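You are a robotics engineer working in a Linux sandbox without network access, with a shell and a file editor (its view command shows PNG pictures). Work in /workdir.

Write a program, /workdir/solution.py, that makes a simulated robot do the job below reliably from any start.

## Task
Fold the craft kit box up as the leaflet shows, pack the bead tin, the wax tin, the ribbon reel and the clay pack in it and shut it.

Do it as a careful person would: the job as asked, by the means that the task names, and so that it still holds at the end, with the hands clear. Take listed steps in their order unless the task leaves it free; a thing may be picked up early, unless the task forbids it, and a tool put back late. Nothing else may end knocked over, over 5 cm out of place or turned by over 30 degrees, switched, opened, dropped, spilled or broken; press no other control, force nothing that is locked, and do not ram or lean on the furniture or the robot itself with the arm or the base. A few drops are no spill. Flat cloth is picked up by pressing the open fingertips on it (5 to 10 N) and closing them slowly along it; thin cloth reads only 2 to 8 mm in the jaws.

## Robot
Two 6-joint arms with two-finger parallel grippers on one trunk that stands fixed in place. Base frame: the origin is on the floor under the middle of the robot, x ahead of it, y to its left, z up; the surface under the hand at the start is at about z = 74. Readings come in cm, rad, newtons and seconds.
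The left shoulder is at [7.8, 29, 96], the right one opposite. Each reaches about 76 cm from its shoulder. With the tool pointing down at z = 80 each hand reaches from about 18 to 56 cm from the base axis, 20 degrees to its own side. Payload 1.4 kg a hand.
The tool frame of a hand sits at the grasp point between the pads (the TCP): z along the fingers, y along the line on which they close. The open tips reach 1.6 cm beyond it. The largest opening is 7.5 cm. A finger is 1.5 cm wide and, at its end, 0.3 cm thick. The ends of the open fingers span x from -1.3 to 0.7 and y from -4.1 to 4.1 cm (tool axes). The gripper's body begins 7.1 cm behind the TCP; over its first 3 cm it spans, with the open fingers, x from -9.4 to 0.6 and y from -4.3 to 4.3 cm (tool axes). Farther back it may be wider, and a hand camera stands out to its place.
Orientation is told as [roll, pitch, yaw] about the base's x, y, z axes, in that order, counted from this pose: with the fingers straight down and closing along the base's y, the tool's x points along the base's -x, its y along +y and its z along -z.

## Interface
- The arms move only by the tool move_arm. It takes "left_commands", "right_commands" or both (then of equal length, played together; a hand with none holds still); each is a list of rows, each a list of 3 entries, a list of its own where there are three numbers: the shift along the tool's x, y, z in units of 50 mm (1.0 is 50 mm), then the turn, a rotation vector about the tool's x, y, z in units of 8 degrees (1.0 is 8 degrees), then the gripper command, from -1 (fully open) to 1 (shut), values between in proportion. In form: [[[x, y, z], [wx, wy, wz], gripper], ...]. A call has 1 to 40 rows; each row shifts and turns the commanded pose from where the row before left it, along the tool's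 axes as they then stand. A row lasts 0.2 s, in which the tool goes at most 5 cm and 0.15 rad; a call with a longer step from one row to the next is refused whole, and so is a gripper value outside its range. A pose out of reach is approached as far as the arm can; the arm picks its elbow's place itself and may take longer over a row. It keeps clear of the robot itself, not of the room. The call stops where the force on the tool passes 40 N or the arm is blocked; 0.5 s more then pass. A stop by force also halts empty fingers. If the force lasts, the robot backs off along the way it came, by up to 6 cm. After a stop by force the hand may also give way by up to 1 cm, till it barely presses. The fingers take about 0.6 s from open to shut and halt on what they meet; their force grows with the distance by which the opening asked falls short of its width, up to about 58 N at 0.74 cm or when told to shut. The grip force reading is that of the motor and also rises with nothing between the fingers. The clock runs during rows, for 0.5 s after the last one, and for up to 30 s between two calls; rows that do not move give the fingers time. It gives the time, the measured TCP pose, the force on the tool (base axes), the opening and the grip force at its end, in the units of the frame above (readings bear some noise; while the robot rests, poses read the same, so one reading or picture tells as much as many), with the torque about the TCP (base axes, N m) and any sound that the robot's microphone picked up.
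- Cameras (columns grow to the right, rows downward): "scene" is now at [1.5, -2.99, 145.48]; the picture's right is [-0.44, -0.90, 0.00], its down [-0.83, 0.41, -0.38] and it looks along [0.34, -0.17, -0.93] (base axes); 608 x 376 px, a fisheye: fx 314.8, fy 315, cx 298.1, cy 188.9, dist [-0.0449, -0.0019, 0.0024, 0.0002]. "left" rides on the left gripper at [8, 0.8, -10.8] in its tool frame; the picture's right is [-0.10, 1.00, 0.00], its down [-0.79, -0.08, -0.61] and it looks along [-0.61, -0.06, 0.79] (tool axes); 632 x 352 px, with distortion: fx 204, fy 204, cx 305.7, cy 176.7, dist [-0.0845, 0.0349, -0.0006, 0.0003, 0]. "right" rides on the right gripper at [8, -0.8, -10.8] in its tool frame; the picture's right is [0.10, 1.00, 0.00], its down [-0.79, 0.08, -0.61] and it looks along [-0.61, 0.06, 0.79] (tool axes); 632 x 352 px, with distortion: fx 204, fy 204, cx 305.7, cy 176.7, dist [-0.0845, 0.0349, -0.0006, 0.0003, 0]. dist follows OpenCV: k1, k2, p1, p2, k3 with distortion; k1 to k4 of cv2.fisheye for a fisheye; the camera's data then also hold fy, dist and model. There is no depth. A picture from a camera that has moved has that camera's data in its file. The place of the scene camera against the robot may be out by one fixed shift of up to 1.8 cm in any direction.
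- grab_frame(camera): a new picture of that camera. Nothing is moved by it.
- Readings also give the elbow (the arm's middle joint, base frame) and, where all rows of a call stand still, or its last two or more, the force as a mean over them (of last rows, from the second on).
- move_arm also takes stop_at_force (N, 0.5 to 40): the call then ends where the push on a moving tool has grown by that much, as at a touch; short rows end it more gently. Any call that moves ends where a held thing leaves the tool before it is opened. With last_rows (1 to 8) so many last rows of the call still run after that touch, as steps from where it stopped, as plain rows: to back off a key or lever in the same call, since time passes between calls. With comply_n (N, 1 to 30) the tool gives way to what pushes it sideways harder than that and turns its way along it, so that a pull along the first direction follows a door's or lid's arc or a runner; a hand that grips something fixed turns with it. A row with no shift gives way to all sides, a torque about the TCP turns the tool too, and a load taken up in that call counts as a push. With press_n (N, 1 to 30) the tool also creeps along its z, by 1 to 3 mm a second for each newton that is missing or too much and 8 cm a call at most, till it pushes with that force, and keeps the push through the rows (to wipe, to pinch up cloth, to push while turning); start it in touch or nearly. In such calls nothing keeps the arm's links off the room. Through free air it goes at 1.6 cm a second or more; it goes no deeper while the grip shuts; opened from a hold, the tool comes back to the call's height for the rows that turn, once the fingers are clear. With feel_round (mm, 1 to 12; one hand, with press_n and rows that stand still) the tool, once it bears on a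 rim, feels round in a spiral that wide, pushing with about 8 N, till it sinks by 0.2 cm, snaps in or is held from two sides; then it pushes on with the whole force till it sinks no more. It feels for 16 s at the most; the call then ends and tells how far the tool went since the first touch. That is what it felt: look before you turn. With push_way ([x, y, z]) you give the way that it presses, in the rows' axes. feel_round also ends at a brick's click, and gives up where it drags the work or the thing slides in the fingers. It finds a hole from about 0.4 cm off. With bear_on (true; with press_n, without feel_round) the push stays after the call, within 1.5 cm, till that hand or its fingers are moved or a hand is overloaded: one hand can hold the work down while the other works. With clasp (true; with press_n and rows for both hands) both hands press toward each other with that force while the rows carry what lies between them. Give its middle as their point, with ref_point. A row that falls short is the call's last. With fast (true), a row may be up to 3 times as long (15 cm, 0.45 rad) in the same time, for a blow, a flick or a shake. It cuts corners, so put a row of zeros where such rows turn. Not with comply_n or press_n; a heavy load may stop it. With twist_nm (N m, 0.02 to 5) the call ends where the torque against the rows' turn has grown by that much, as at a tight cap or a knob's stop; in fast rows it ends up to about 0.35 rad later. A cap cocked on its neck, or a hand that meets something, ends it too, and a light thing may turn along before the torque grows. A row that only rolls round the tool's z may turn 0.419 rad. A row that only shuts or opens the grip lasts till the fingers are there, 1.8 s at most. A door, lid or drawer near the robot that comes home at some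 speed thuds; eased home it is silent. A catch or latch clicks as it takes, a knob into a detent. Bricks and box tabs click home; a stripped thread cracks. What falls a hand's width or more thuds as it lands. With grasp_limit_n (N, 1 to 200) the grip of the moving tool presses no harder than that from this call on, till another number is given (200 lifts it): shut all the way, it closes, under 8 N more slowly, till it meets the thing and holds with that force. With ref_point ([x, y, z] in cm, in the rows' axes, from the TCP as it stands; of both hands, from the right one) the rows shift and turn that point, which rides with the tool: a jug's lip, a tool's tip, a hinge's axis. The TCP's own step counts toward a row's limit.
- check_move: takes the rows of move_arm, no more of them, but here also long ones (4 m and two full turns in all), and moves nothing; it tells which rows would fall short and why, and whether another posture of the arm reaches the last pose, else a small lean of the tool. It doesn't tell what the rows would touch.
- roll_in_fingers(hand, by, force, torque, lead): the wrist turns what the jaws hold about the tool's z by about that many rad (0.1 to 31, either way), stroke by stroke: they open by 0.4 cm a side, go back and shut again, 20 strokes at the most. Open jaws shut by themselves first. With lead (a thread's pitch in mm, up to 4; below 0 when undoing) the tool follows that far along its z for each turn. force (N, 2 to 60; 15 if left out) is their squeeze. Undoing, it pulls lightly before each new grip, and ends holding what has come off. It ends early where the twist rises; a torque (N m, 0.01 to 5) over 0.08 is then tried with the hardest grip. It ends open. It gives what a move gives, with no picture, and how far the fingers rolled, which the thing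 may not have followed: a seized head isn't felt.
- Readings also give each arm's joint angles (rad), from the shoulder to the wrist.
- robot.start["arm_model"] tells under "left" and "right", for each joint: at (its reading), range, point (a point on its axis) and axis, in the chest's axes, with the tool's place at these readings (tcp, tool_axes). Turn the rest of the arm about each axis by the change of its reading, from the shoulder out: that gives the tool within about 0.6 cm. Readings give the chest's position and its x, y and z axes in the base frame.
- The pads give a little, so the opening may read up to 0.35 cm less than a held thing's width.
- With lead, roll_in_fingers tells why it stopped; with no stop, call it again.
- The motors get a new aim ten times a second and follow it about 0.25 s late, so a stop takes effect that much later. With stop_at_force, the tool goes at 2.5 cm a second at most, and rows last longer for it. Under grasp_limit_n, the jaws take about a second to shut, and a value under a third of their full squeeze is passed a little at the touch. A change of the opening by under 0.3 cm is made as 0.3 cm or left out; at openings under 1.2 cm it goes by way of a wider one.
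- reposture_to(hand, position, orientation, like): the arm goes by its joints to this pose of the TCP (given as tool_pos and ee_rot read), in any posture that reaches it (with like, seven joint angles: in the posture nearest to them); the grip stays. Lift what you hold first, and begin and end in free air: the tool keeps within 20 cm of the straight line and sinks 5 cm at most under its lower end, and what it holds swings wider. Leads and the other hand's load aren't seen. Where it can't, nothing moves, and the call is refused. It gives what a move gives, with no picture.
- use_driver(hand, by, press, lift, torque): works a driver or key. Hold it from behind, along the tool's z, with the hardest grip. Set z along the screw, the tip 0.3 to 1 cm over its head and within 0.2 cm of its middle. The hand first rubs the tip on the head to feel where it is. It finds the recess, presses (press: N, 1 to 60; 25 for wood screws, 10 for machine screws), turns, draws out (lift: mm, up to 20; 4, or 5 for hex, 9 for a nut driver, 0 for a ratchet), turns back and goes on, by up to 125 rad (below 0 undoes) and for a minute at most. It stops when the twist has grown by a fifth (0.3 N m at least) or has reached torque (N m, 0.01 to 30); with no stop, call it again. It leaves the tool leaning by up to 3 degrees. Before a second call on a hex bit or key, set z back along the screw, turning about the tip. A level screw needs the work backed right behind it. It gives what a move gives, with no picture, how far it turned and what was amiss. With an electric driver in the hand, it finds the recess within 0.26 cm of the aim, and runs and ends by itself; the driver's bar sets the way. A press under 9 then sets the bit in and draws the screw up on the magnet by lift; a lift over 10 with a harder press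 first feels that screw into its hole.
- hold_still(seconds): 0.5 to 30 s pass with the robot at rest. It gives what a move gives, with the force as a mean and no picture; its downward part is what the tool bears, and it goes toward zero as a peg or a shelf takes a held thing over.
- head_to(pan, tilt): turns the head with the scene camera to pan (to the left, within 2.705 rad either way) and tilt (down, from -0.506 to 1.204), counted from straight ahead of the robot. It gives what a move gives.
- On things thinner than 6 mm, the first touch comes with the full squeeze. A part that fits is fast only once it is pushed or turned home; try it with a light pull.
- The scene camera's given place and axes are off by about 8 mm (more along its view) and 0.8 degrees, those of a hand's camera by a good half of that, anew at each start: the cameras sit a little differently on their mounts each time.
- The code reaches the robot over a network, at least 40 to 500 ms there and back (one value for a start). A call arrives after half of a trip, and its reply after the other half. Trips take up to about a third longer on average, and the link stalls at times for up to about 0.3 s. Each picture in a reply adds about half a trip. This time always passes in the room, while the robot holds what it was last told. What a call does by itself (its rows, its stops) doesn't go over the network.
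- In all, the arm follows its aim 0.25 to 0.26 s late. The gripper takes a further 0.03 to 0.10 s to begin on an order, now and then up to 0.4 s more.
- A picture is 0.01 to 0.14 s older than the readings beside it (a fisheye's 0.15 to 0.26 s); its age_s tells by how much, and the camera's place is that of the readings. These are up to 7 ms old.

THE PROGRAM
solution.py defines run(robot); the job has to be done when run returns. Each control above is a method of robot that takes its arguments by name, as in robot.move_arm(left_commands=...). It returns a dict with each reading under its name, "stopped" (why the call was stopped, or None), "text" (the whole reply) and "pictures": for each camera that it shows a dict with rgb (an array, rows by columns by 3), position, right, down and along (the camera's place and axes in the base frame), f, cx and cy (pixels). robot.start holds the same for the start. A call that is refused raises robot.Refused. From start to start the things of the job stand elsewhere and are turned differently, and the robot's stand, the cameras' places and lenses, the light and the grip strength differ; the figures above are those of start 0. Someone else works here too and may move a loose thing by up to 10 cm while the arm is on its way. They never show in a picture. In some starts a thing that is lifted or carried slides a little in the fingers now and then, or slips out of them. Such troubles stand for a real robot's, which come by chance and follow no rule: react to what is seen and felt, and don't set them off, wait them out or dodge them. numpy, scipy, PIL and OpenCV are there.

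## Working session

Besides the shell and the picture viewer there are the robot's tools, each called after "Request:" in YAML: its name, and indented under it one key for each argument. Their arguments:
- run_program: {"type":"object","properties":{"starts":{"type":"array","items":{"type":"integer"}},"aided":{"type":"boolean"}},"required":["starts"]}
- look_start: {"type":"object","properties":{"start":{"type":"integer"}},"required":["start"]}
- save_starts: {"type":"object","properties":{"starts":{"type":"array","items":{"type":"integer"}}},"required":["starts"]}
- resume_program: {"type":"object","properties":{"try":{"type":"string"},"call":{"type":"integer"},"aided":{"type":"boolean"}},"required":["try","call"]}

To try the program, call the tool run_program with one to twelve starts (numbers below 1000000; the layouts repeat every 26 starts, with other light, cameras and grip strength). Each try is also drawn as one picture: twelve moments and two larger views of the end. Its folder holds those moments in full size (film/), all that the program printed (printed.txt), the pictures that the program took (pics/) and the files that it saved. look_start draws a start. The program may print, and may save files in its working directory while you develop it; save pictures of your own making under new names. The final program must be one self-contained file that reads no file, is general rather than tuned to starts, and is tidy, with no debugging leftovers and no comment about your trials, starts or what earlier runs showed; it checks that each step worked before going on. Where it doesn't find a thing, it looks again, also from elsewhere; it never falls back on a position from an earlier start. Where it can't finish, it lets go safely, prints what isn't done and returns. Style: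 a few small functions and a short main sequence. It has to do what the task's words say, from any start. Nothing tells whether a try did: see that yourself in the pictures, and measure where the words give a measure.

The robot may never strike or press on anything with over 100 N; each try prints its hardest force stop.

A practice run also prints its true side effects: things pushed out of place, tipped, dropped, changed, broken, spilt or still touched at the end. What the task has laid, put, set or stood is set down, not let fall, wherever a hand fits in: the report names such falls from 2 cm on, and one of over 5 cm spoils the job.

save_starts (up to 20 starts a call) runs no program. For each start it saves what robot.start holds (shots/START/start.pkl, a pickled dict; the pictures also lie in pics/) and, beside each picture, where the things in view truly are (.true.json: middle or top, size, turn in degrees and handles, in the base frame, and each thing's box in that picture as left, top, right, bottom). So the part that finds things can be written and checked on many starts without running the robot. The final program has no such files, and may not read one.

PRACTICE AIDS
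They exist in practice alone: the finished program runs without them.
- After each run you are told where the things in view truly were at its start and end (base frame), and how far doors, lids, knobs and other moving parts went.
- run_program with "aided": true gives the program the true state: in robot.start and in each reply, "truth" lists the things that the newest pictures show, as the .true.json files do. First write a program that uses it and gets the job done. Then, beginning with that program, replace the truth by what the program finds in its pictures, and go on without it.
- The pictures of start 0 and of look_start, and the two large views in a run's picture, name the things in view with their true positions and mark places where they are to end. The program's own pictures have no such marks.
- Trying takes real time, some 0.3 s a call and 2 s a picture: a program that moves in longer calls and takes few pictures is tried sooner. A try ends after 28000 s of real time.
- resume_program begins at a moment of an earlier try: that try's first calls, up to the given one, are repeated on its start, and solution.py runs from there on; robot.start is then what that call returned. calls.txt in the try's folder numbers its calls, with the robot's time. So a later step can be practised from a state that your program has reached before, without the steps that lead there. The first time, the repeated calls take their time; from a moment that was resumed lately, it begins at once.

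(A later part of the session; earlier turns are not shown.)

Request:
run_program:
  starts: [144,92,66,150,46,72,41,32]
  aided: true

```text
start 144: the program ran to its end; ended at 108 s after 44 calls; force stops 0; side effects: none; picture: runs/076_start144/film.png
truly, at the start (base frame, cm): craft kit box middle [34.9, 7.7, 74.1], turned -21.0 degrees; bead tin middle [60.6, 5.2, 75.3], turned -122.0 degrees; craft kit box inside top [34.9, 7.8, 74.3], turned -21.0 degrees; wax tin middle [55.5, -2.9, 75.3], turned -122.0 degrees; ribbon reel middle [68.7, 0.1, 75.3], turned -122.0 degrees; clay pack middle [63.6, -8.0, 75.3], turned -122.0 degrees; craft kit box left side middle [24.5, 11.6, 74.1], turned to 0.0 degrees (shut 90.0, open 0.0); craft kit box back wall middle [38.4, 17.1, 74.1], turned to -0.0 degrees (shut 90.0, open 0.0); craft kit box left back ear middle [28.1, 20.9, 74.1], turned to 0.0 degrees (shut 90.0, open 0.0); craft kit box inner wall middle [29.4, -6.8, 74.1], turned to -0.0 degrees (shut 90.0, open 0.0); craft kit box right front ear middle [41.6, -5.8, 74.1], turned to -0.0 degrees (shut 90.0, open 0.0); craft kit box wall top middle [30.3, -4.3, 74.1], turned to -0.0 degrees (shut 90.0, open 0.0); craft kit box front wall middle [31.3, -1.8, 74.1], turned to -0.0 degrees (shut 90.0, open 0.0); craft kit box left front ear middle [20.9, 2.0, 74.1], turned to -0.0 degrees (shut 90.0, open 0.0); craft kit box right side middle [45.2, 3.8, 74.1], turned to 0.0 degrees (shut 90.0, open 0.0); craft kit box lid middle [41.8, 26.0, 74.1], turned to 0.0 degrees (shut 90.0, open 0.0)
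truly, at the end (base frame, cm): craft kit box middle [32.6, 8.9, 74.2], turned -20.0 degrees; bead tin middle [59.1, 8.6, 75.3], turned -109.0 degrees; craft kit box inside top [32.6, 9.1, 74.3], turned -20.0 degrees; wax tin middle [56.1, -0.5, 75.3], turned -108.0 degrees; ribbon reel middle [68.2, 5.5, 75.3], turned -109.0 degrees; clay pack middle [65.2, -3.6, 75.3], turned -108.0 degrees; craft kit box left lid wing middle [30.1, 31.1, 74.2], turned to 0.0 degrees (shut 90.0, open 0.0); craft kit box left back ear middle [25.7, 22.1, 74.2], turned to 0.0 degrees (shut 90.0, open 0.0); craft kit box lid middle [39.4, 27.3, 74.2], turned to 0.0 degrees (shut 90.0, open 0.0); craft kit box back wall middle [36.1, 18.4, 74.2], turned to -0.0 degrees (shut 90.0, open 0.0); craft kit box lid flap middle [42.5, 35.9, 74.2], turned to 0.0 degrees (shut 90.0, open 0.0); craft kit box left side middle [22.2, 12.7, 74.2], turned to 0.0 degrees (shut 90.0, open 0.0); craft kit box right lid wing middle [48.9, 24.1, 74.2], turned to 0.0 degrees (shut 90.0, open 0.0); craft kit box right back ear middle [46.4, 14.5, 74.2], turned to 0.0 degrees (shut 90.0, open 0.0); craft kit box inner wall middle [27.2, -5.6, 74.2], turned to 0.0 degrees (shut 90.0, open 0.0); craft kit box wall top middle [28.2, -3.1, 74.2], turned to 0.0 degrees (shut 90.0, open 0.0)
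truly, parts that move: craft kit box left side turns from 90 (shut) to 0 (open) degrees: 0 at the start, 0 to 0 on the way, 0 at the end; craft kit box back wall turns from 90 (shut) to 0 (open) degrees: -0 at the start, -0 to -0 on the way, -0 at the end; craft kit box left back ear turns from 90 (shut) to 0 (open) degrees: 0 at the start, 0 to 0 on the way, 0 at the end; craft kit box inner wall turns from 90 (shut) to 0 (open) degrees: -0 at the start, -0 to -0 on the way, 0 at the end; craft kit box right front ear turns from 90 (shut) to 0 (open) degrees: -0 at the start, -0 to -0 on the way, 0 at the end; craft kit box wall top turns from 90 (shut) to 0 (open) degrees: -0 at the start, -0 to -0 on the way, 0 at the end; craft kit box front wall turns from 90 (shut) to 0 (open) degrees: -0 at the start, -0 to -0 on the way, 0 at the end; craft kit box left front ear turns from 90 (shut) to 0 (open) degrees: -0 at the start, -0 to -0 on the way, 0 at the end

start 92: the program ran to its end; ended at 81 s after 36 calls; force stops 0; side effects: none; picture: runs/076_start92/film.png
truly, at the start (base frame, cm): craft kit box middle [34.9, 7.7, 74.1], turned -21.0 degrees; bead tin middle [60.6, 5.2, 75.3], turned -122.0 degrees; craft kit box inside top [34.9, 7.8, 74.3], turned -21.0 degrees; wax tin middle [55.5, -2.9, 75.3], turned -122.0 degrees; ribbon reel middle [68.7, 0.1, 75.3], turned -122.0 degrees; clay pack middle [63.6, -8.0, 75.3], turned -122.0 degrees; craft kit box inner wall middle [29.4, -6.8, 74.1], turned to -0.0 degrees (shut 90.0, open 0.0); craft kit box right front ear middle [41.6, -5.8, 74.1], turned to -0.0 degrees (shut 90.0, open 0.0); craft kit box wall top middle [30.3, -4.3, 74.1], turned to -0.0 degrees (shut 90.0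, open 0.0); craft kit box left side middle [24.5, 11.6, 74.1], turned to 0.0 degrees (shut 90.0, open 0.0); craft kit box left back ear middle [28.1, 20.9, 74.1], turned to 0.0 degrees (shut 90.0, open 0.0); craft kit box front wall middle [31.3, -1.8, 74.1], turned to -0.0 degrees (shut 90.0, open 0.0); craft kit box back wall middle [38.4, 17.1, 74.1], turned to -0.0 degrees (shut 90.0, open 0.0); craft kit box left lid wing middle [32.5, 29.9, 74.1], turned to 0.0 degrees (shut 90.0, open 0.0); craft kit box left front ear middle [20.9, 2.0, 74.1], turned to -0.0 degrees (shut 90.0, open 0.0); craft kit box lid middle [41.8, 26.0, 74.1], turned to 0.0 degrees (shut 90.0, open 0.0)
truly, at the end (base frame, cm): craft kit box middle [33.4, 8.5, 74.2], turned -22.0 degrees; bead tin middle [59.5, 7.9, 75.3], turned -110.0 degrees; craft kit box inside top [33.5, 8.7, 74.3], turned -22.0 degrees; wax tin middle [56.2, -1.1, 75.3], turned -110.0 degrees; ribbon reel middle [68.5, 4.6, 75.3], turned -110.0 degrees; clay pack middle [65.3, -4.4, 75.3], turned -110.0 degrees; craft kit box left lid wing middle [31.4, 30.8, 74.2], turned to 0.0 degrees (shut 90.0, open 0.0); craft kit box left back ear middle [26.8, 21.9, 74.2], turned to 0.0 degrees (shut 90.0, open 0.0); craft kit box lid middle [40.6, 26.8, 74.2], turned to 0.0 degrees (shut 90.0, open 0.0); craft kit box back wall middle [37.1, 17.9, 74.2], turned to -0.0 degrees (shut 90.0, open 0.0); craft kit box left side middle [23.1, 12.6, 74.2], turned to 0.0 degrees (shut 90.0, open 0.0); craft kit box lid flap middle [44.0, 35.2, 74.2], turned to 0.0 degrees (shut 90.0, open 0.0); craft kit box right lid wing middle [50.1, 23.4, 74.2], turned to 0.0 degrees (shut 90.0, open 0.0); craft kit box inner wall middle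 [27.7, -5.9, 74.2], turned to 0.0 degrees (shut 90.0, open 0.0); craft kit box right back ear middle [47.4, 13.8, 74.2], turned to 0.0 degrees (shut 90.0, open 0.0); craft kit box wall top middle [28.7, -3.4, 74.2], turned to 0.0 degrees (shut 90.0, open 0.0)
truly, parts that move: craft kit box inner wall turns from 90 (shut) to 0 (open) degrees: -0 at the start, -0 to -0 on the way, 0 at the end; craft kit box right front ear turns from 90 (shut) to 0 (open) degrees: -0 at the start, -0 to -0 on the way, 0 at the end; craft kit box wall top turns from 90 (shut) to 0 (open) degrees: -0 at the start, -0 to -0 on the way, 0 at the end; craft kit box left side turns from 90 (shut) to 0 (open) degrees: 0 at the start, 0 to 0 on the way, 0 at the end; craft kit box left back ear turns from 90 (shut) to 0 (open) degrees: 0 at the start, 0 to 0 on the way, 0 at the end; craft kit box front wall turns from 90 (shut) to 0 (open) degrees: -0 at the start, -0 to -0 on the way, -0 at the end; craft kit box back wall turns from 90 (shut) to 0 (open) degrees: -0 at the start, -0 to -0 on the way, -0 at the end; craft kit box left lid wing turns from 90 (shut) to 0 (open) degrees: 0 at the start, 0 to 0 on the way, 0 at the end

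start 66: the program ran to its end; ended at 122 s after 59 calls; force stops 0; side effects: none; picture: runs/076_start66/film.png
truly, at the start (base frame, cm): craft kit box middle [34.9, 7.7, 74.1], turned -21.0 degrees; bead tin middle [60.6, 5.2, 75.3], turned -122.0 degrees; craft kit box inside top [34.9, 7.8, 74.3], turned -21.0 degrees; wax tin middle [55.5, -2.9, 75.3], turned -122.0 degrees; ribbon reel middle [68.7, 0.1, 75.3], turned -122.0 degrees; clay pack middle [63.6, -8.0, 75.3], turned -122.0 degrees; craft kit box inner wall middle [29.4, -6.8, 74.1], turned to -0.0 degrees (shut 90.0, open 0.0); craft kit box back wall middle [38.4, 17.1, 74.1], turned to -0.0 degrees (shut 90.0, open 0.0); craft kit box wall top middle [30.3, -4.3, 74.1], turned to -0.0 degrees (shut 90.0, open 0.0); craft kit box left back ear middle [28.1, 20.9, 74.1], turned to 0.0 degrees (shut 90.0, open 0.0); craft kit box front wall middle [31.3, -1.8, 74.1], turned to -0.0 degrees (shut 90.0, open 0.0); craft kit box lid middle [41.8, 26.0, 74.1], turned to 0.0 degrees (shut 90.0, open 0.0); craft kit box right front ear middle [41.6, -5.8, 74.1], turned to -0.0 degrees (shut 90.0, open 0.0); craft kit box left lid wing middle [32.5, 29.9, 74.1], turned to 0.0 degrees (shut 90.0, open 0.0); craft kit box left side middle [24.5, 11.6, 74.1], turned to 0.0 degrees (shut 90.0, open 0.0); craft kit box right back ear middle [48.8, 13.1, 74.1], turned to 0.0 degrees (shut 90.0, open 0.0)
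truly, at the end (base frame, cm): craft kit box middle [36.3, 17.1, 74.1], turned -26.0 degrees; bead tin middle [59.9, 5.5, 75.3], turned -122.0 degrees; craft kit box inside top [36.3, 17.2, 74.3], turned -26.0 degrees; wax tin middle [54.8, -2.7, 75.3], turned -122.0 degrees; ribbon reel middle [68.1, 0.4, 75.3], turned -122.0 degrees; clay pack middle [63.0, -7.7, 75.3], turned -121.0 degrees; craft kit box left back ear middle [30.7, 30.9, 74.2], turned to 0.0 degrees (shut 90.0, open 0.0); craft kit box left side middle [26.3, 21.9, 74.2], turned to 0.0 degrees (shut 90.0, open 0.0); craft kit box back wall middle [40.6, 26.1, 74.2], turned to 0.0 degrees (shut 90.0, open 0.0); craft kit box left lid wing middle [35.9, 39.4, 74.2], turned to 0.0 degrees (shut 90.0, open 0.0); craft kit box left front ear middle [21.9, 12.6, 74.2], turned to 0.0 degrees (shut 90.0, open 0.0); craft kit box lid middle [44.8, 34.7, 74.1], turned to -0.0 degrees (shut 90.0, open 0.0); craft kit box front wall middle [31.9, 8.0, 74.2], turned to 0.0 degrees (shut 90.0, open 0.0); craft kit box wall top middle [30.7, 5.5, 74.2], turned to 0.0 degrees (shut 90.0, open 0.0); craft kit box right back ear middle [50.6, 21.3, 74.2], turned to 0.0 degrees (shut 90.0, open 0.0); craft kit box right side middle [46.2, 12.3, 74.2], turned to 0.0 degrees (shut 90.0, open 0.0)
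truly, parts that move: craft kit box inner wall turns from 90 (shut) to 0 (open) degrees: -0 at the start, -0 to -0 on the way, 0 at the end; craft kit box back wall turns from 90 (shut) to 0 (open) degrees: -0 at the start, -0 to -0 on the way, 0 at the end; craft kit box wall top turns from 90 (shut) to 0 (open) degrees: -0 at the start, -0 to -0 on the way, 0 at the end; craft kit box left back ear turns from 90 (shut) to 0 (open) degrees: 0 at the start, 0 to 0 on the way, 0 at the end; craft kit box front wall turns from 90 (shut) to 0 (open) degrees: -0 at the start, -0 to -0 on the way, 0 at the end; craft kit box lid turns from 90 (shut) to 0 (open) degrees: 0 at the start, 0 to 0 on the way, -0 at the end; craft kit box right front ear turns from 90 (shut) to 0 (open) degrees: -0 at the start, -0 to 0.6 on the way, 0.6 at the end; craft kit box left lid wing turns from 90 (shut) to 0 (open) degrees: 0 at the start, 0 to 0 on the way, 0 at the end

start 150: the program ran to its end; ended at 88 s after 41 calls; force stops 0; side effects: none; picture: runs/076_start150/film.png
truly, at the start (base frame, cm): craft kit box middle [39.7, 16.0, 74.1], turned -31.0 degrees; bead tin middle [58.8, -4.1, 75.3], turned -17.0 degrees; craft kit box inside top [39.7, 16.2, 74.3], turned -31.0 degrees; wax tin middle [68.0, -6.9, 75.3], turned -17.0 degrees; ribbon reel middle [61.6, 5.1, 75.3], turned -17.0 degrees; clay pack middle [70.8, 2.2, 75.3], turned -17.0 degrees; craft kit box inner wall middle [31.7, 2.7, 74.1], turned to 0.0 degrees (shut 90.0, open 0.0); craft kit box left front ear middle [24.9, 12.9, 74.1], turned to -0.0 degrees (shut 90.0, open 0.0); craft kit box front wall middle [34.5, 7.4, 74.1], turned to -0.0 degrees (shut 90.0, open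 0.0); craft kit box wall top middle [33.1, 5.0, 74.1], turned to -0.0 degrees (shut 90.0, open 0.0); craft kit box left side middle [30.1, 21.7, 74.1], turned to 0.0 degrees (shut 90.0, open 0.0); craft kit box right front ear middle [43.9, 1.6, 74.1], turned to -0.0 degrees (shut 90.0, open 0.0); craft kit box left back ear middle [35.3, 30.3, 74.1], turned to 0.0 degrees (shut 90.0, open 0.0); craft kit box back wall middle [44.8, 24.7, 74.1], turned to -0.0 degrees (shut 90.0, open 0.0); craft kit box right side middle [49.2, 10.3, 74.1], turned to 0.0 degrees (shut 90.0, open 0.0); craft kit box right back ear middle [54.3, 19.0, 74.1], turned to 0.0 degrees (shut 90.0, open 0.0)
truly, at the end (base frame, cm): craft kit box middle [46.0, 28.6, 74.2], turned -34.0 degrees; bead tin middle [57.5, -3.8, 75.3], turned -18.0 degrees; craft kit box inside top [46.1, 28.7, 74.3], turned -34.0 degrees; wax tin middle [66.6, -6.9, 75.3], turned -18.0 degrees; ribbon reel middle [60.5, 5.3, 75.3], turned -19.0 degrees; clay pack middle [69.7, 2.2, 75.3], turned -19.0 degrees; craft kit box left front ear middle [31.2, 26.1, 74.2], turned to 0.0 degrees (shut 90.0, open 0.0); craft kit box left side middle [36.8, 34.7, 74.2], turned to 0.1 degrees (shut 90.0, open 0.0); craft kit box front wall middle [40.5, 20.2, 74.2], turned to 0.0 degrees (shut 90.0, open 0.0); craft kit box wall top middle [39.0, 17.9, 74.2], turned to 0.0 degrees (shut 90.0, open 0.0); craft kit box inner wall middle [37.5, 15.6, 74.2], turned to 0.0 degrees (shut 90.0, open 0.0); craft kit box left back ear middle [42.4, 43.0, 74.2], turned to 0.0 degrees (shut 90.0, open 0.0); box folding leaflet middle [19.3, 57.7, 87.3], turned -59.0 degrees; craft kit box back wall middle [51.6, 37.0, 74.2], turned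 to -0.0 degrees (shut 90.0, open 0.0); craft kit box right front ear middle [49.6, 13.9, 74.2], turned to 0.0 degrees (shut 90.0, open 0.0); craft kit box right side middle [55.3, 22.4, 74.2], turned to -0.0 degrees (shut 90.0, open 0.0)
truly, parts that move: craft kit box inner wall turns from 90 (shut) to 0 (open) degrees: 0 at the start, 0 to 0 on the way, 0 at the end; craft kit box left front ear turns from 90 (shut) to 0 (open) degrees: -0 at the start, -0 to -0 on the way, 0 at the end; craft kit box front wall turns from 90 (shut) to 0 (open) degrees: -0 at the start, -0 to -0 on the way, 0 at the end; craft kit box wall top turns from 90 (shut) to 0 (open) degrees: -0 at the start, -0 to -0 on the way, 0 at the end; craft kit box left side turns from 90 (shut) to 0 (open) degrees: 0 at the start, 0 to 0.1 on the way, 0.1 at the end; craft kit box right front ear turns from 90 (shut) to 0 (open) degrees: -0 at the start, -0 to -0 on the way, 0 at the end; craft kit box left back ear turns from 90 (shut) to 0 (open) degrees: 0 at the start, 0 to 0 on the way, 0 at the end; craft kit box back wall turns from 90 (shut) to 0 (open) degrees: -0 at the start, -0 to -0 on the way, -0 at the end

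start 46: the program ran to its end; ended at 124 s after 50 calls; force stops 0; side effects: none; picture: runs/076_start46/film.png
truly, at the start (base frame, cm): craft kit box middle [39.7, 16.0, 74.1], turned -31.0 degrees; bead tin middle [58.8, -4.1, 75.3], turned -17.0 degrees; craft kit box inside top [39.7, 16.2, 74.3], turned -31.0 degrees; wax tin middle [68.0, -6.9, 75.3], turned -17.0 degrees; ribbon reel middle [61.6, 5.1, 75.3], turned -17.0 degrees; clay pack middle [70.8, 2.2, 75.3], turned -17.0 degrees; craft kit box left side middle [30.1, 21.7, 74.1], turned to 0.0 degrees (shut 90.0, open 0.0); craft kit box front wall middle [34.5, 7.4, 74.1], turned to -0.0 degrees (shut 90.0, open 0.0); craft kit box left front ear middle [24.9, 12.9, 74.1], turned to -0.0 degrees (shut 90.0, open 0.0); craft kit box back wall middle [44.8, 24.7, 74.1], turned to -0.0 degrees (shut 90.0, open 0.0); craft kit box wall top middle [33.1, 5.0, 74.1], turned to -0.0 degrees (shut 90.0, open 0.0); craft kit box left back ear middle [35.3, 30.3, 74.1], turned to 0.0 degrees (shut 90.0, open 0.0); craft kit box inner wall middle [31.7, 2.7, 74.1], turned to 0.0 degrees (shut 90.0, open 0.0); craft kit box right side middle [49.2, 10.3, 74.1], turned to 0.0 degrees (shut 90.0, open 0.0); craft kit box right front ear middle [43.9, 1.6, 74.1], turned to -0.0 degrees (shut 90.0, open 0.0); craft kit box right back ear middle [54.3, 19.0, 74.1], turned to 0.0 degrees (shut 90.0, open 0.0)
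truly, at the end (base frame, cm): craft kit box middle [44.8, 28.5, 74.2], turned -37.0 degrees; bead tin middle [57.4, -4.1, 75.3], turned -18.0 degrees; craft kit box inside top [44.9, 28.6, 74.3], turned -37.0 degrees; wax tin middle [66.5, -7.1, 75.3], turned -18.0 degrees; ribbon reel middle [60.5, 5.0, 75.3], turned -19.0 degrees; clay pack middle [69.6, 2.0, 75.3], turned -19.0 degrees; craft kit box left front ear middle [29.8, 27.0, 74.2], turned to 0.0 degrees (shut 90.0, open 0.0); craft kit box left side middle [36.0, 35.2, 74.2], turned to 0.0 degrees (shut 90.0, open 0.0); craft kit box front wall middle [38.7, 20.5, 74.2], turned to 0.0 degrees (shut 90.0, open 0.0); craft kit box wall top middle [37.1, 18.3, 74.2], turned to 0.0 degrees (shut 90.0, open 0.0); craft kit box inner wall middle [35.5, 16.2, 74.2], turned to 0.0 degrees (shut 90.0, open 0.0); craft kit box left back ear middle [42.1, 43.2, 74.2], turned to 0.1 degrees (shut 90.0, open 0.0); craft kit box right front ear middle [47.4, 13.7, 74.2], turned to 0.0 degrees (shut 90.0, open 0.0); craft kit box back wall middle [50.9, 36.5, 74.2], turned to -0.0 degrees (shut 90.0, open 0.0); box folding leaflet middle [19.3, 57.7, 87.3], turned -59.0 degrees; craft kit box right side middle [53.7, 21.8, 74.2], turned to -0.0 degrees (shut 90.0, open 0.0)
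truly, parts that move: craft kit box left side turns from 90 (shut) to 0 (open) degrees: 0 at the start, 0 to 0 on the way, 0 at the end; craft kit box front wall turns from 90 (shut) to 0 (open) degrees: -0 at the start, -0 to -0 on the way, 0 at the end; craft kit box left front ear turns from 90 (shut) to 0 (open) degrees: -0 at the start, -0 to -0 on the way, 0 at the end; craft kit box back wall turns from 90 (shut) to 0 (open) degrees: -0 at the start, -0 to -0 on the way, -0 at the end; craft kit box wall top turns from 90 (shut) to 0 (open) degrees: -0 at the start, -0 to -0 on the way, 0 at the end; craft kit box left back ear turns from 90 (shut) to 0 (open) degrees: 0 at the start, 0 to 0.1 on the way, 0.1 at the end; craft kit box inner wall turns from 90 (shut) to 0 (open) degrees: 0 at the start, 0 to 0 on the way, 0 at the end; craft kit box right side turns from 90 (shut) to 0 (open) degrees: 0 at the start, 0 to 0 on the way, -0 at the end

start 72: the program ran to its end; ended at 106 s after 50 calls; force stops 0; side effects: none; picture: runs/076_start72/film.png
truly, at the start (base frame, cm): craft kit box middle [39.7, 16.0, 74.1], turned -31.0 degrees; bead tin middle [58.8, -4.1, 75.3], turned -17.0 degrees; craft kit box inside top [39.7, 16.2, 74.3], turned -31.0 degrees; wax tin middle [68.0, -6.9, 75.3], turned -17.0 degrees; ribbon reel middle [61.6, 5.1, 75.3], turned -17.0 degrees; clay pack middle [70.8, 2.2, 75.3], turned -17.0 degrees; craft kit box inner wall middle [31.7, 2.7, 74.1], turned to 0.0 degrees (shut 90.0, open 0.0); craft kit box left side middle [30.1, 21.7, 74.1], turned to 0.0 degrees (shut 90.0, open 0.0); craft kit box left front ear middle [24.9, 12.9, 74.1], turned to -0.0 degrees (shut 90.0, open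 0.0); craft kit box wall top middle [33.1, 5.0, 74.1], turned to -0.0 degrees (shut 90.0, open 0.0); craft kit box front wall middle [34.5, 7.4, 74.1], turned to -0.0 degrees (shut 90.0, open 0.0); craft kit box left back ear middle [35.3, 30.3, 74.1], turned to 0.0 degrees (shut 90.0, open 0.0); craft kit box right front ear middle [43.9, 1.6, 74.1], turned to -0.0 degrees (shut 90.0, open 0.0); craft kit box back wall middle [44.8, 24.7, 74.1], turned to -0.0 degrees (shut 90.0, open 0.0); craft kit box right side middle [49.2, 10.3, 74.1], turned to 0.0 degrees (shut 90.0, open 0.0); craft kit box left lid wing middle [41.3, 38.3, 74.1], turned to 0.0 degrees (shut 90.0, open 0.0)
truly, at the end (base frame, cm): craft kit box middle [33.8, 8.7, 74.2], turned -24.0 degrees; bead tin middle [64.1, -1.6, 75.3], turned -19.0 degrees; craft kit box inside top [33.9, 8.9, 74.3], turned -24.0 degrees; wax tin middle [66.7, -6.6, 75.3], turned -19.0 degrees; ribbon reel middle [60.7, 5.7, 75.3], turned -19.0 degrees; clay pack middle [69.8, 2.5, 75.3], turned -19.0 degrees; craft kit box left back ear middle [27.7, 22.4, 74.2], turned to 0.0 degrees (shut 90.0, open 0.0); craft kit box left lid wing middle [32.7, 31.0, 74.2], turned to 0.0 degrees (shut 90.0, open 0.0); craft kit box lid middle [41.7, 26.7, 74.2], turned to 0.0 degrees (shut 90.0, open 0.0); craft kit box back wall middle [37.9, 18.0, 74.2], turned to -0.0 degrees (shut 90.0, open 0.0); craft kit box left side middle [23.7, 13.2, 74.2], turned to 0.0 degrees (shut 90.0, open 0.0); craft kit box lid flap middle [45.4, 35.0, 74.2], turned to 0.0 degrees (shut 90.0, open 0.0); craft kit box inner wall middle [27.6, -5.5, 74.2], turned to 0.0 degrees (shut 90.0, open 0.0); craft kit box right lid wing middle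 [51.0, 22.9, 74.2], turned to 0.0 degrees (shut 90.0, open 0.0); craft kit box right back ear middle [48.0, 13.5, 74.2], turned to 0.6 degrees (shut 90.0, open 0.0); craft kit box wall top middle [28.7, -3.0, 74.2], turned to 0.0 degrees (shut 90.0, open 0.0)
truly, parts that move: craft kit box inner wall turns from 90 (shut) to 0 (open) degrees: 0 at the start, 0 to 0 on the way, 0 at the end; craft kit box left side turns from 90 (shut) to 0 (open) degrees: 0 at the start, 0 to 0 on the way, 0 at the end; craft kit box left front ear turns from 90 (shut) to 0 (open) degrees: -0 at the start, -0 to -0 on the way, 0 at the end; craft kit box wall top turns from 90 (shut) to 0 (open) degrees: -0 at the start, -0 to -0 on the way, 0 at the end; craft kit box front wall turns from 90 (shut) to 0 (open) degrees: -0 at the start, -0 to -0 on the way, -0 at the end; craft kit box left back ear turns from 90 (shut) to 0 (open) degrees: 0 at the start, 0 to 0 on the way, 0 at the end; craft kit box right front ear turns from 90 (shut) to 0 (open) degrees: -0 at the start, -0 to -0 on the way, 0 at the end; craft kit box back wall turns from 90 (shut) to 0 (open) degrees: -0 at the start, -0 to -0 on the way, -0 at the end

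start 41: the program ran to its end; ended at 74 s after 32 calls; force stops 0; side effects: none; picture: runs/076_start41/film.png
truly, at the start (base frame, cm): craft kit box middle [39.3, 17.2, 74.1], turned -61.0 degrees; bead tin middle [55.4, -5.6, 75.3], turned -44.0 degrees; craft kit box inside top [39.4, 17.2, 74.3], turned -61.0 degrees; wax tin middle [62.3, -12.4, 75.3], turned -44.0 degrees; ribbon reel middle [62.1, 1.2, 75.3], turned -44.0 degrees; clay pack middle [69.0, -5.5, 75.3], turned -44.0 degrees; craft kit box right front ear middle [35.6, 2.6, 74.1], turned to -0.0 degrees (shut 90.0, open 0.0); craft kit box front wall middle [30.4, 12.3, 74.1], turned to -0.0 degrees (shut 90.0, open 0.0); craft kit box wall top middle [28.0, 11.0, 74.1], turned to -0.0 degrees (shut 90.0, open 0.0); craft kit box inner wall middle [25.6, 9.8, 74.1], turned to 0.0 degrees (shut 90.0, open 0.0); craft kit box left front ear middle [25.0, 22.0, 74.1], turned to -0.0 degrees (shut 90.0, open 0.0); craft kit box left side middle [34.0, 26.9, 74.1], turned to 0.0 degrees (shut 90.0, open 0.0); craft kit box right side middle [44.6, 7.4, 74.1], turned to 0.0 degrees (shut 90.0, open 0.0); craft kit box back wall middle [48.1, 22.0, 74.1], turned to -0.0 degrees (shut 90.0, open 0.0); craft kit box left back ear middle [42.8, 31.7, 74.1], turned to 0.0 degrees (shut 90.0, open 0.0); craft kit box right back ear middle [53.3, 12.3, 74.1], turned to 0.0 degrees (shut 90.0, open 0.0)
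truly, at the end (base frame, cm): craft kit box middle [39.3, 17.2, 74.1], turned -61.0 degrees; bead tin middle [54.4, -6.4, 75.3], turned -39.0 degrees; craft kit box inside top [39.4, 17.2, 74.3], turned -61.0 degrees; wax tin middle [61.8, -12.5, 75.3], turned -39.0 degrees; ribbon reel middle [60.5, 1.0, 75.3], turned -39.0 degrees; clay pack middle [67.9, -5.0, 75.3], turned -39.0 degrees; craft kit box left side middle [34.0, 26.9, 74.1], turned to 0.0 degrees (shut 90.0, open 0.0); craft kit box left front ear middle [25.0, 22.0, 74.1], turned to -0.0 degrees (shut 90.0, open 0.0); craft kit box left back ear middle [42.8, 31.7, 74.1], turned to 0.0 degrees (shut 90.0, open 0.0); craft kit box front wall middle [30.4, 12.3, 74.1], turned to -0.0 degrees (shut 90.0, open 0.0); craft kit box wall top middle [28.0, 11.0, 74.1], turned to -0.0 degrees (shut 90.0, open 0.0); craft kit box inner wall middle [25.6, 9.8, 74.1], turned to 0.0 degrees (shut 90.0, open 0.0); craft kit box back wall middle [48.1, 22.0, 74.1], turned to -0.0 degrees (shut 90.0, open 0.0); craft kit box left lid wing middle [52.0, 35.5, 74.1], turned to 0.0 degrees (shut 90.0, open 0.0); box folding leaflet middle [19.4, 58.3, 87.3], turned -41.0 degrees; craft kit box right side middle [44.6, 7.4, 74.1], turned to 0.0 degrees (shut 90.0, open 0.0)
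truly, parts that move: craft kit box right front ear turns from 90 (shut) to 0 (open) degrees: -0 at the start, -0 to -0 on the way, -0 at the end; craft kit box front wall turns from 90 (shut) to 0 (open) degrees: -0 at the start, -0 to -0 on the way, -0 at the end; craft kit box wall top turns from 90 (shut) to 0 (open) degrees: -0 at the start, -0 to -0 on the way, -0 at the end; craft kit box inner wall turns from 90 (shut) to 0 (open) degrees: 0 at the start, 0 to 0 on the way, 0 at the end; craft kit box left front ear turns from 90 (shut) to 0 (open) degrees: -0 at the start, -0 to -0 on the way, -0 at the end; craft kit box left side turns from 90 (shut) to 0 (open) degrees: 0 at the start, 0 to 0 on the way, 0 at the end; craft kit box right side turns from 90 (shut) to 0 (open) degrees: 0 at the start, 0 to 0 on the way, 0 at the end; craft kit box back wall turns from 90 (shut) to 0 (open) degrees: -0 at the start, -0 to -0 on the way, -0 at the end

start 32: the program ran to its end; ended at 72 s after 32 calls; force stops 0; side effects: none; picture: runs/076_start32/film.png
truly, at the start (base frame, cm): craft kit box middle [33.9, 18.7, 74.1], turned -37.0 degrees; bead tin middle [55.2, 1.4, 75.3], turned -63.0 degrees; craft kit box inside top [34.0, 18.8, 74.3], turned -37.0 degrees; wax tin middle [59.6, -7.1, 75.3], turned -63.0 degrees; ribbon reel middle [63.7, 5.8, 75.3], turned -63.0 degrees; clay pack middle [68.1, -2.7, 75.3], turned -63.0 degrees; craft kit box front wall middle [27.8, 10.6, 74.1], turned to -0.0 degrees (shut 90.0, open 0.0); craft kit box wall top middle [26.1, 8.5, 74.1], turned to -0.0 degrees (shut 90.0, open 0.0); craft kit box inner wall middle [24.5, 6.3, 74.1], turned to -0.0 degrees (shut 90.0, open 0.0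); craft kit box left front ear middle [18.9, 17.2, 74.1], turned to -0.0 degrees (shut 90.0, open 0.0); craft kit box left side middle [25.1, 25.4, 74.1], turned to 0.0 degrees (shut 90.0, open 0.0); craft kit box right front ear middle [36.5, 3.8, 74.1], turned to -0.0 degrees (shut 90.0, open 0.0); craft kit box right side middle [42.7, 11.9, 74.1], turned to 0.0 degrees (shut 90.0, open 0.0); craft kit box back wall middle [40.0, 26.7, 74.1], turned to -0.0 degrees (shut 90.0, open 0.0); craft kit box left back ear middle [31.2, 33.3, 74.1], turned to 0.0 degrees (shut 90.0, open 0.0); craft kit box right back ear middle [48.8, 19.9, 74.1], turned to 0.0 degrees (shut 90.0, open 0.0)
truly, at the end (base frame, cm): craft kit box middle [33.9, 18.7, 74.1], turned -37.0 degrees; bead tin middle [53.9, 1.0, 75.3], turned -60.0 degrees; craft kit box inside top [34.0, 18.8, 74.3], turned -37.0 degrees; wax tin middle [58.7, -7.4, 75.3], turned -60.0 degrees; ribbon reel middle [62.3, 5.7, 75.3], turned -60.0 degrees; clay pack middle [67.1, -2.6, 75.3], turned -60.0 degrees; craft kit box left side middle [25.1, 25.4, 74.1], turned to 0.0 degrees (shut 90.0, open 0.0); craft kit box left back ear middle [31.2, 33.3, 74.1], turned to 0.0 degrees (shut 90.0, open 0.0); craft kit box back wall middle [40.0, 26.7, 74.1], turned to -0.0 degrees (shut 90.0, open 0.0); craft kit box left front ear middle [18.9, 17.2, 74.1], turned to -0.0 degrees (shut 90.0, open 0.0); craft kit box left lid wing middle [38.0, 40.6, 74.1], turned to 0.0 degrees (shut 90.0, open 0.0); craft kit box front wall middle [27.8, 10.6, 74.1], turned to -0.0 degrees (shut 90.0, open 0.0); craft kit box lid middle [45.8, 34.2, 74.1], turned to 0.0 degrees (shut 90.0, open 0.0); craft kit box wall top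 middle [26.1, 8.5, 74.1], turned to -0.0 degrees (shut 90.0, open 0.0); craft kit box right side middle [42.7, 11.9, 74.1], turned to 0.0 degrees (shut 90.0, open 0.0); craft kit box inner wall middle [24.5, 6.3, 74.1], turned to -0.0 degrees (shut 90.0, open 0.0)
truly, parts that move: craft kit box front wall turns from 90 (shut) to 0 (open) degrees: -0 at the start, -0 to -0 on the way, -0 at the end; craft kit box wall top turns from 90 (shut) to 0 (open) degrees: -0 at the start, -0 to -0 on the way, -0 at the end; craft kit box inner wall turns from 90 (shut) to 0 (open) degrees: -0 at the start, -0 to -0 on the way, -0 at the end; craft kit box left front ear turns from 90 (shut) to 0 (open) degrees: -0 at the start, -0 to -0 on the way, -0 at the end; craft kit box left side turns from 90 (shut) to 0 (open) degrees: 0 at the start, 0 to 0 on the way, 0 at the end; craft kit box right front ear turns from 90 (shut) to 0 (open) degrees: -0 at the start, -0 to -0 on the way, -0 at the end; craft kit box right side turns from 90 (shut) to 0 (open) degrees: 0 at the start, 0 to 0 on the way, 0 at the end; craft kit box back wall turns from 90 (shut) to 0 (open) degrees: -0 at the start, -0 to -0 on the way, -0 at the end
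```

```bash
cd /workdir; ls dev; wc -l dev/p[1-6]_*.py; ls runs | tail -12; cat runs/076_start144/log.txt | tail -40
```

```text
bak058
bak059
bak060
bak063
bak064
bak065
bak066
bak069
bak070
bak071
bak074
devlib.py
final_075.py
last.sh
logs.sh
mall.sh
mk.sh
mock.py
mont.py
old
p1_motion.py
p2_model.py
p3_vision.py
p4_planning.py
p5_1flaps.py
p5_2ears.py
p5_3front.py
p5_4back.py
p5_5pack.py
p5_6shut.py
p6_main.py
reg.py
sub.py
truth.py
vt.py
x1.py
x2.py
x3.py
x4.py
x5.py
x6.py
   278 dev/p1_motion.py
   155 dev/p2_model.py
   280 dev/p3_vision.py
   438 dev/p4_planning.py
   127 dev/p5_1flaps.py
    82 dev/p5_2ears.py
   174 dev/p5_3front.py
    39 dev/p5_4back.py
   337 dev/p5_5pack.py
   130 dev/p5_6shut.py
    18 dev/p6_main.py
  2058 total
075_start145
075_start147
075_start150
075_start153
076_start144
076_start150
076_start32
076_start41
076_start46
076_start66
076_start72
076_start92
room [61.6 -1.9 58.5] [16.  58.8 48.8] [34.9 7.7 y69] 
   tray 61.6,-1.9,58.5 shift 0.0,0.0 
   cost ribbon reel 1046.5
  TRAY c11 -2.4 h328 l6 p25
    beyond 0.2
   tray 59.8,-0.9,57.9 shift -1.9,1.0 true 60.2,-0.3 y58 age3
   cost ribbon reel 81.9
  TRAY c16 -2.6 h328 l6 p25
   slide l0 34,7,69 31,9,69 32,9,67
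    beyond -0.6
   tray 58.2,2.7,69.2 shift -3.1,4.8 true 58.8,2.8 y70 age3
   cost ribbon reel 9.3
  TRAY c30 -2.8 h339 l4 p15
    beyond -0.5
   tray 55.4,3.5,71.4 shift -5.9,5.6 true 56.1,4.1 y70 age3
   cost ribbon reel 6.3
  TRAY c35 +6.4 h341 l3 p12
    beyond -0.5
   tray 61.3,1.7,72.0 shift 0.0,3.7 true 62.2,2.5 y71 age3
   cost ribbon reel 20.9
  TRAY c40 +2.6 h252 l1070 p4
   tray 61.3,1.7,72.0 shift 0.0,3.7 true 62.2,2.5 y71 age4
   cost ribbon reel 20.9
  TRAY c41 +2.6 h252 l1070 p4
   tray 61.4,1.7,71.4 shift 0.1,3.7 true 62.2,2.5 y71 age5
   cost ribbon reel 20.9
  TRAY c42 +2.6 h251 l1071 p4
   tray 61.3,1.7,72.0 shift 0.0,3.7 true 62.2,2.5 y71 age6
last [32.6 8.9 y70] 
end real 73
```

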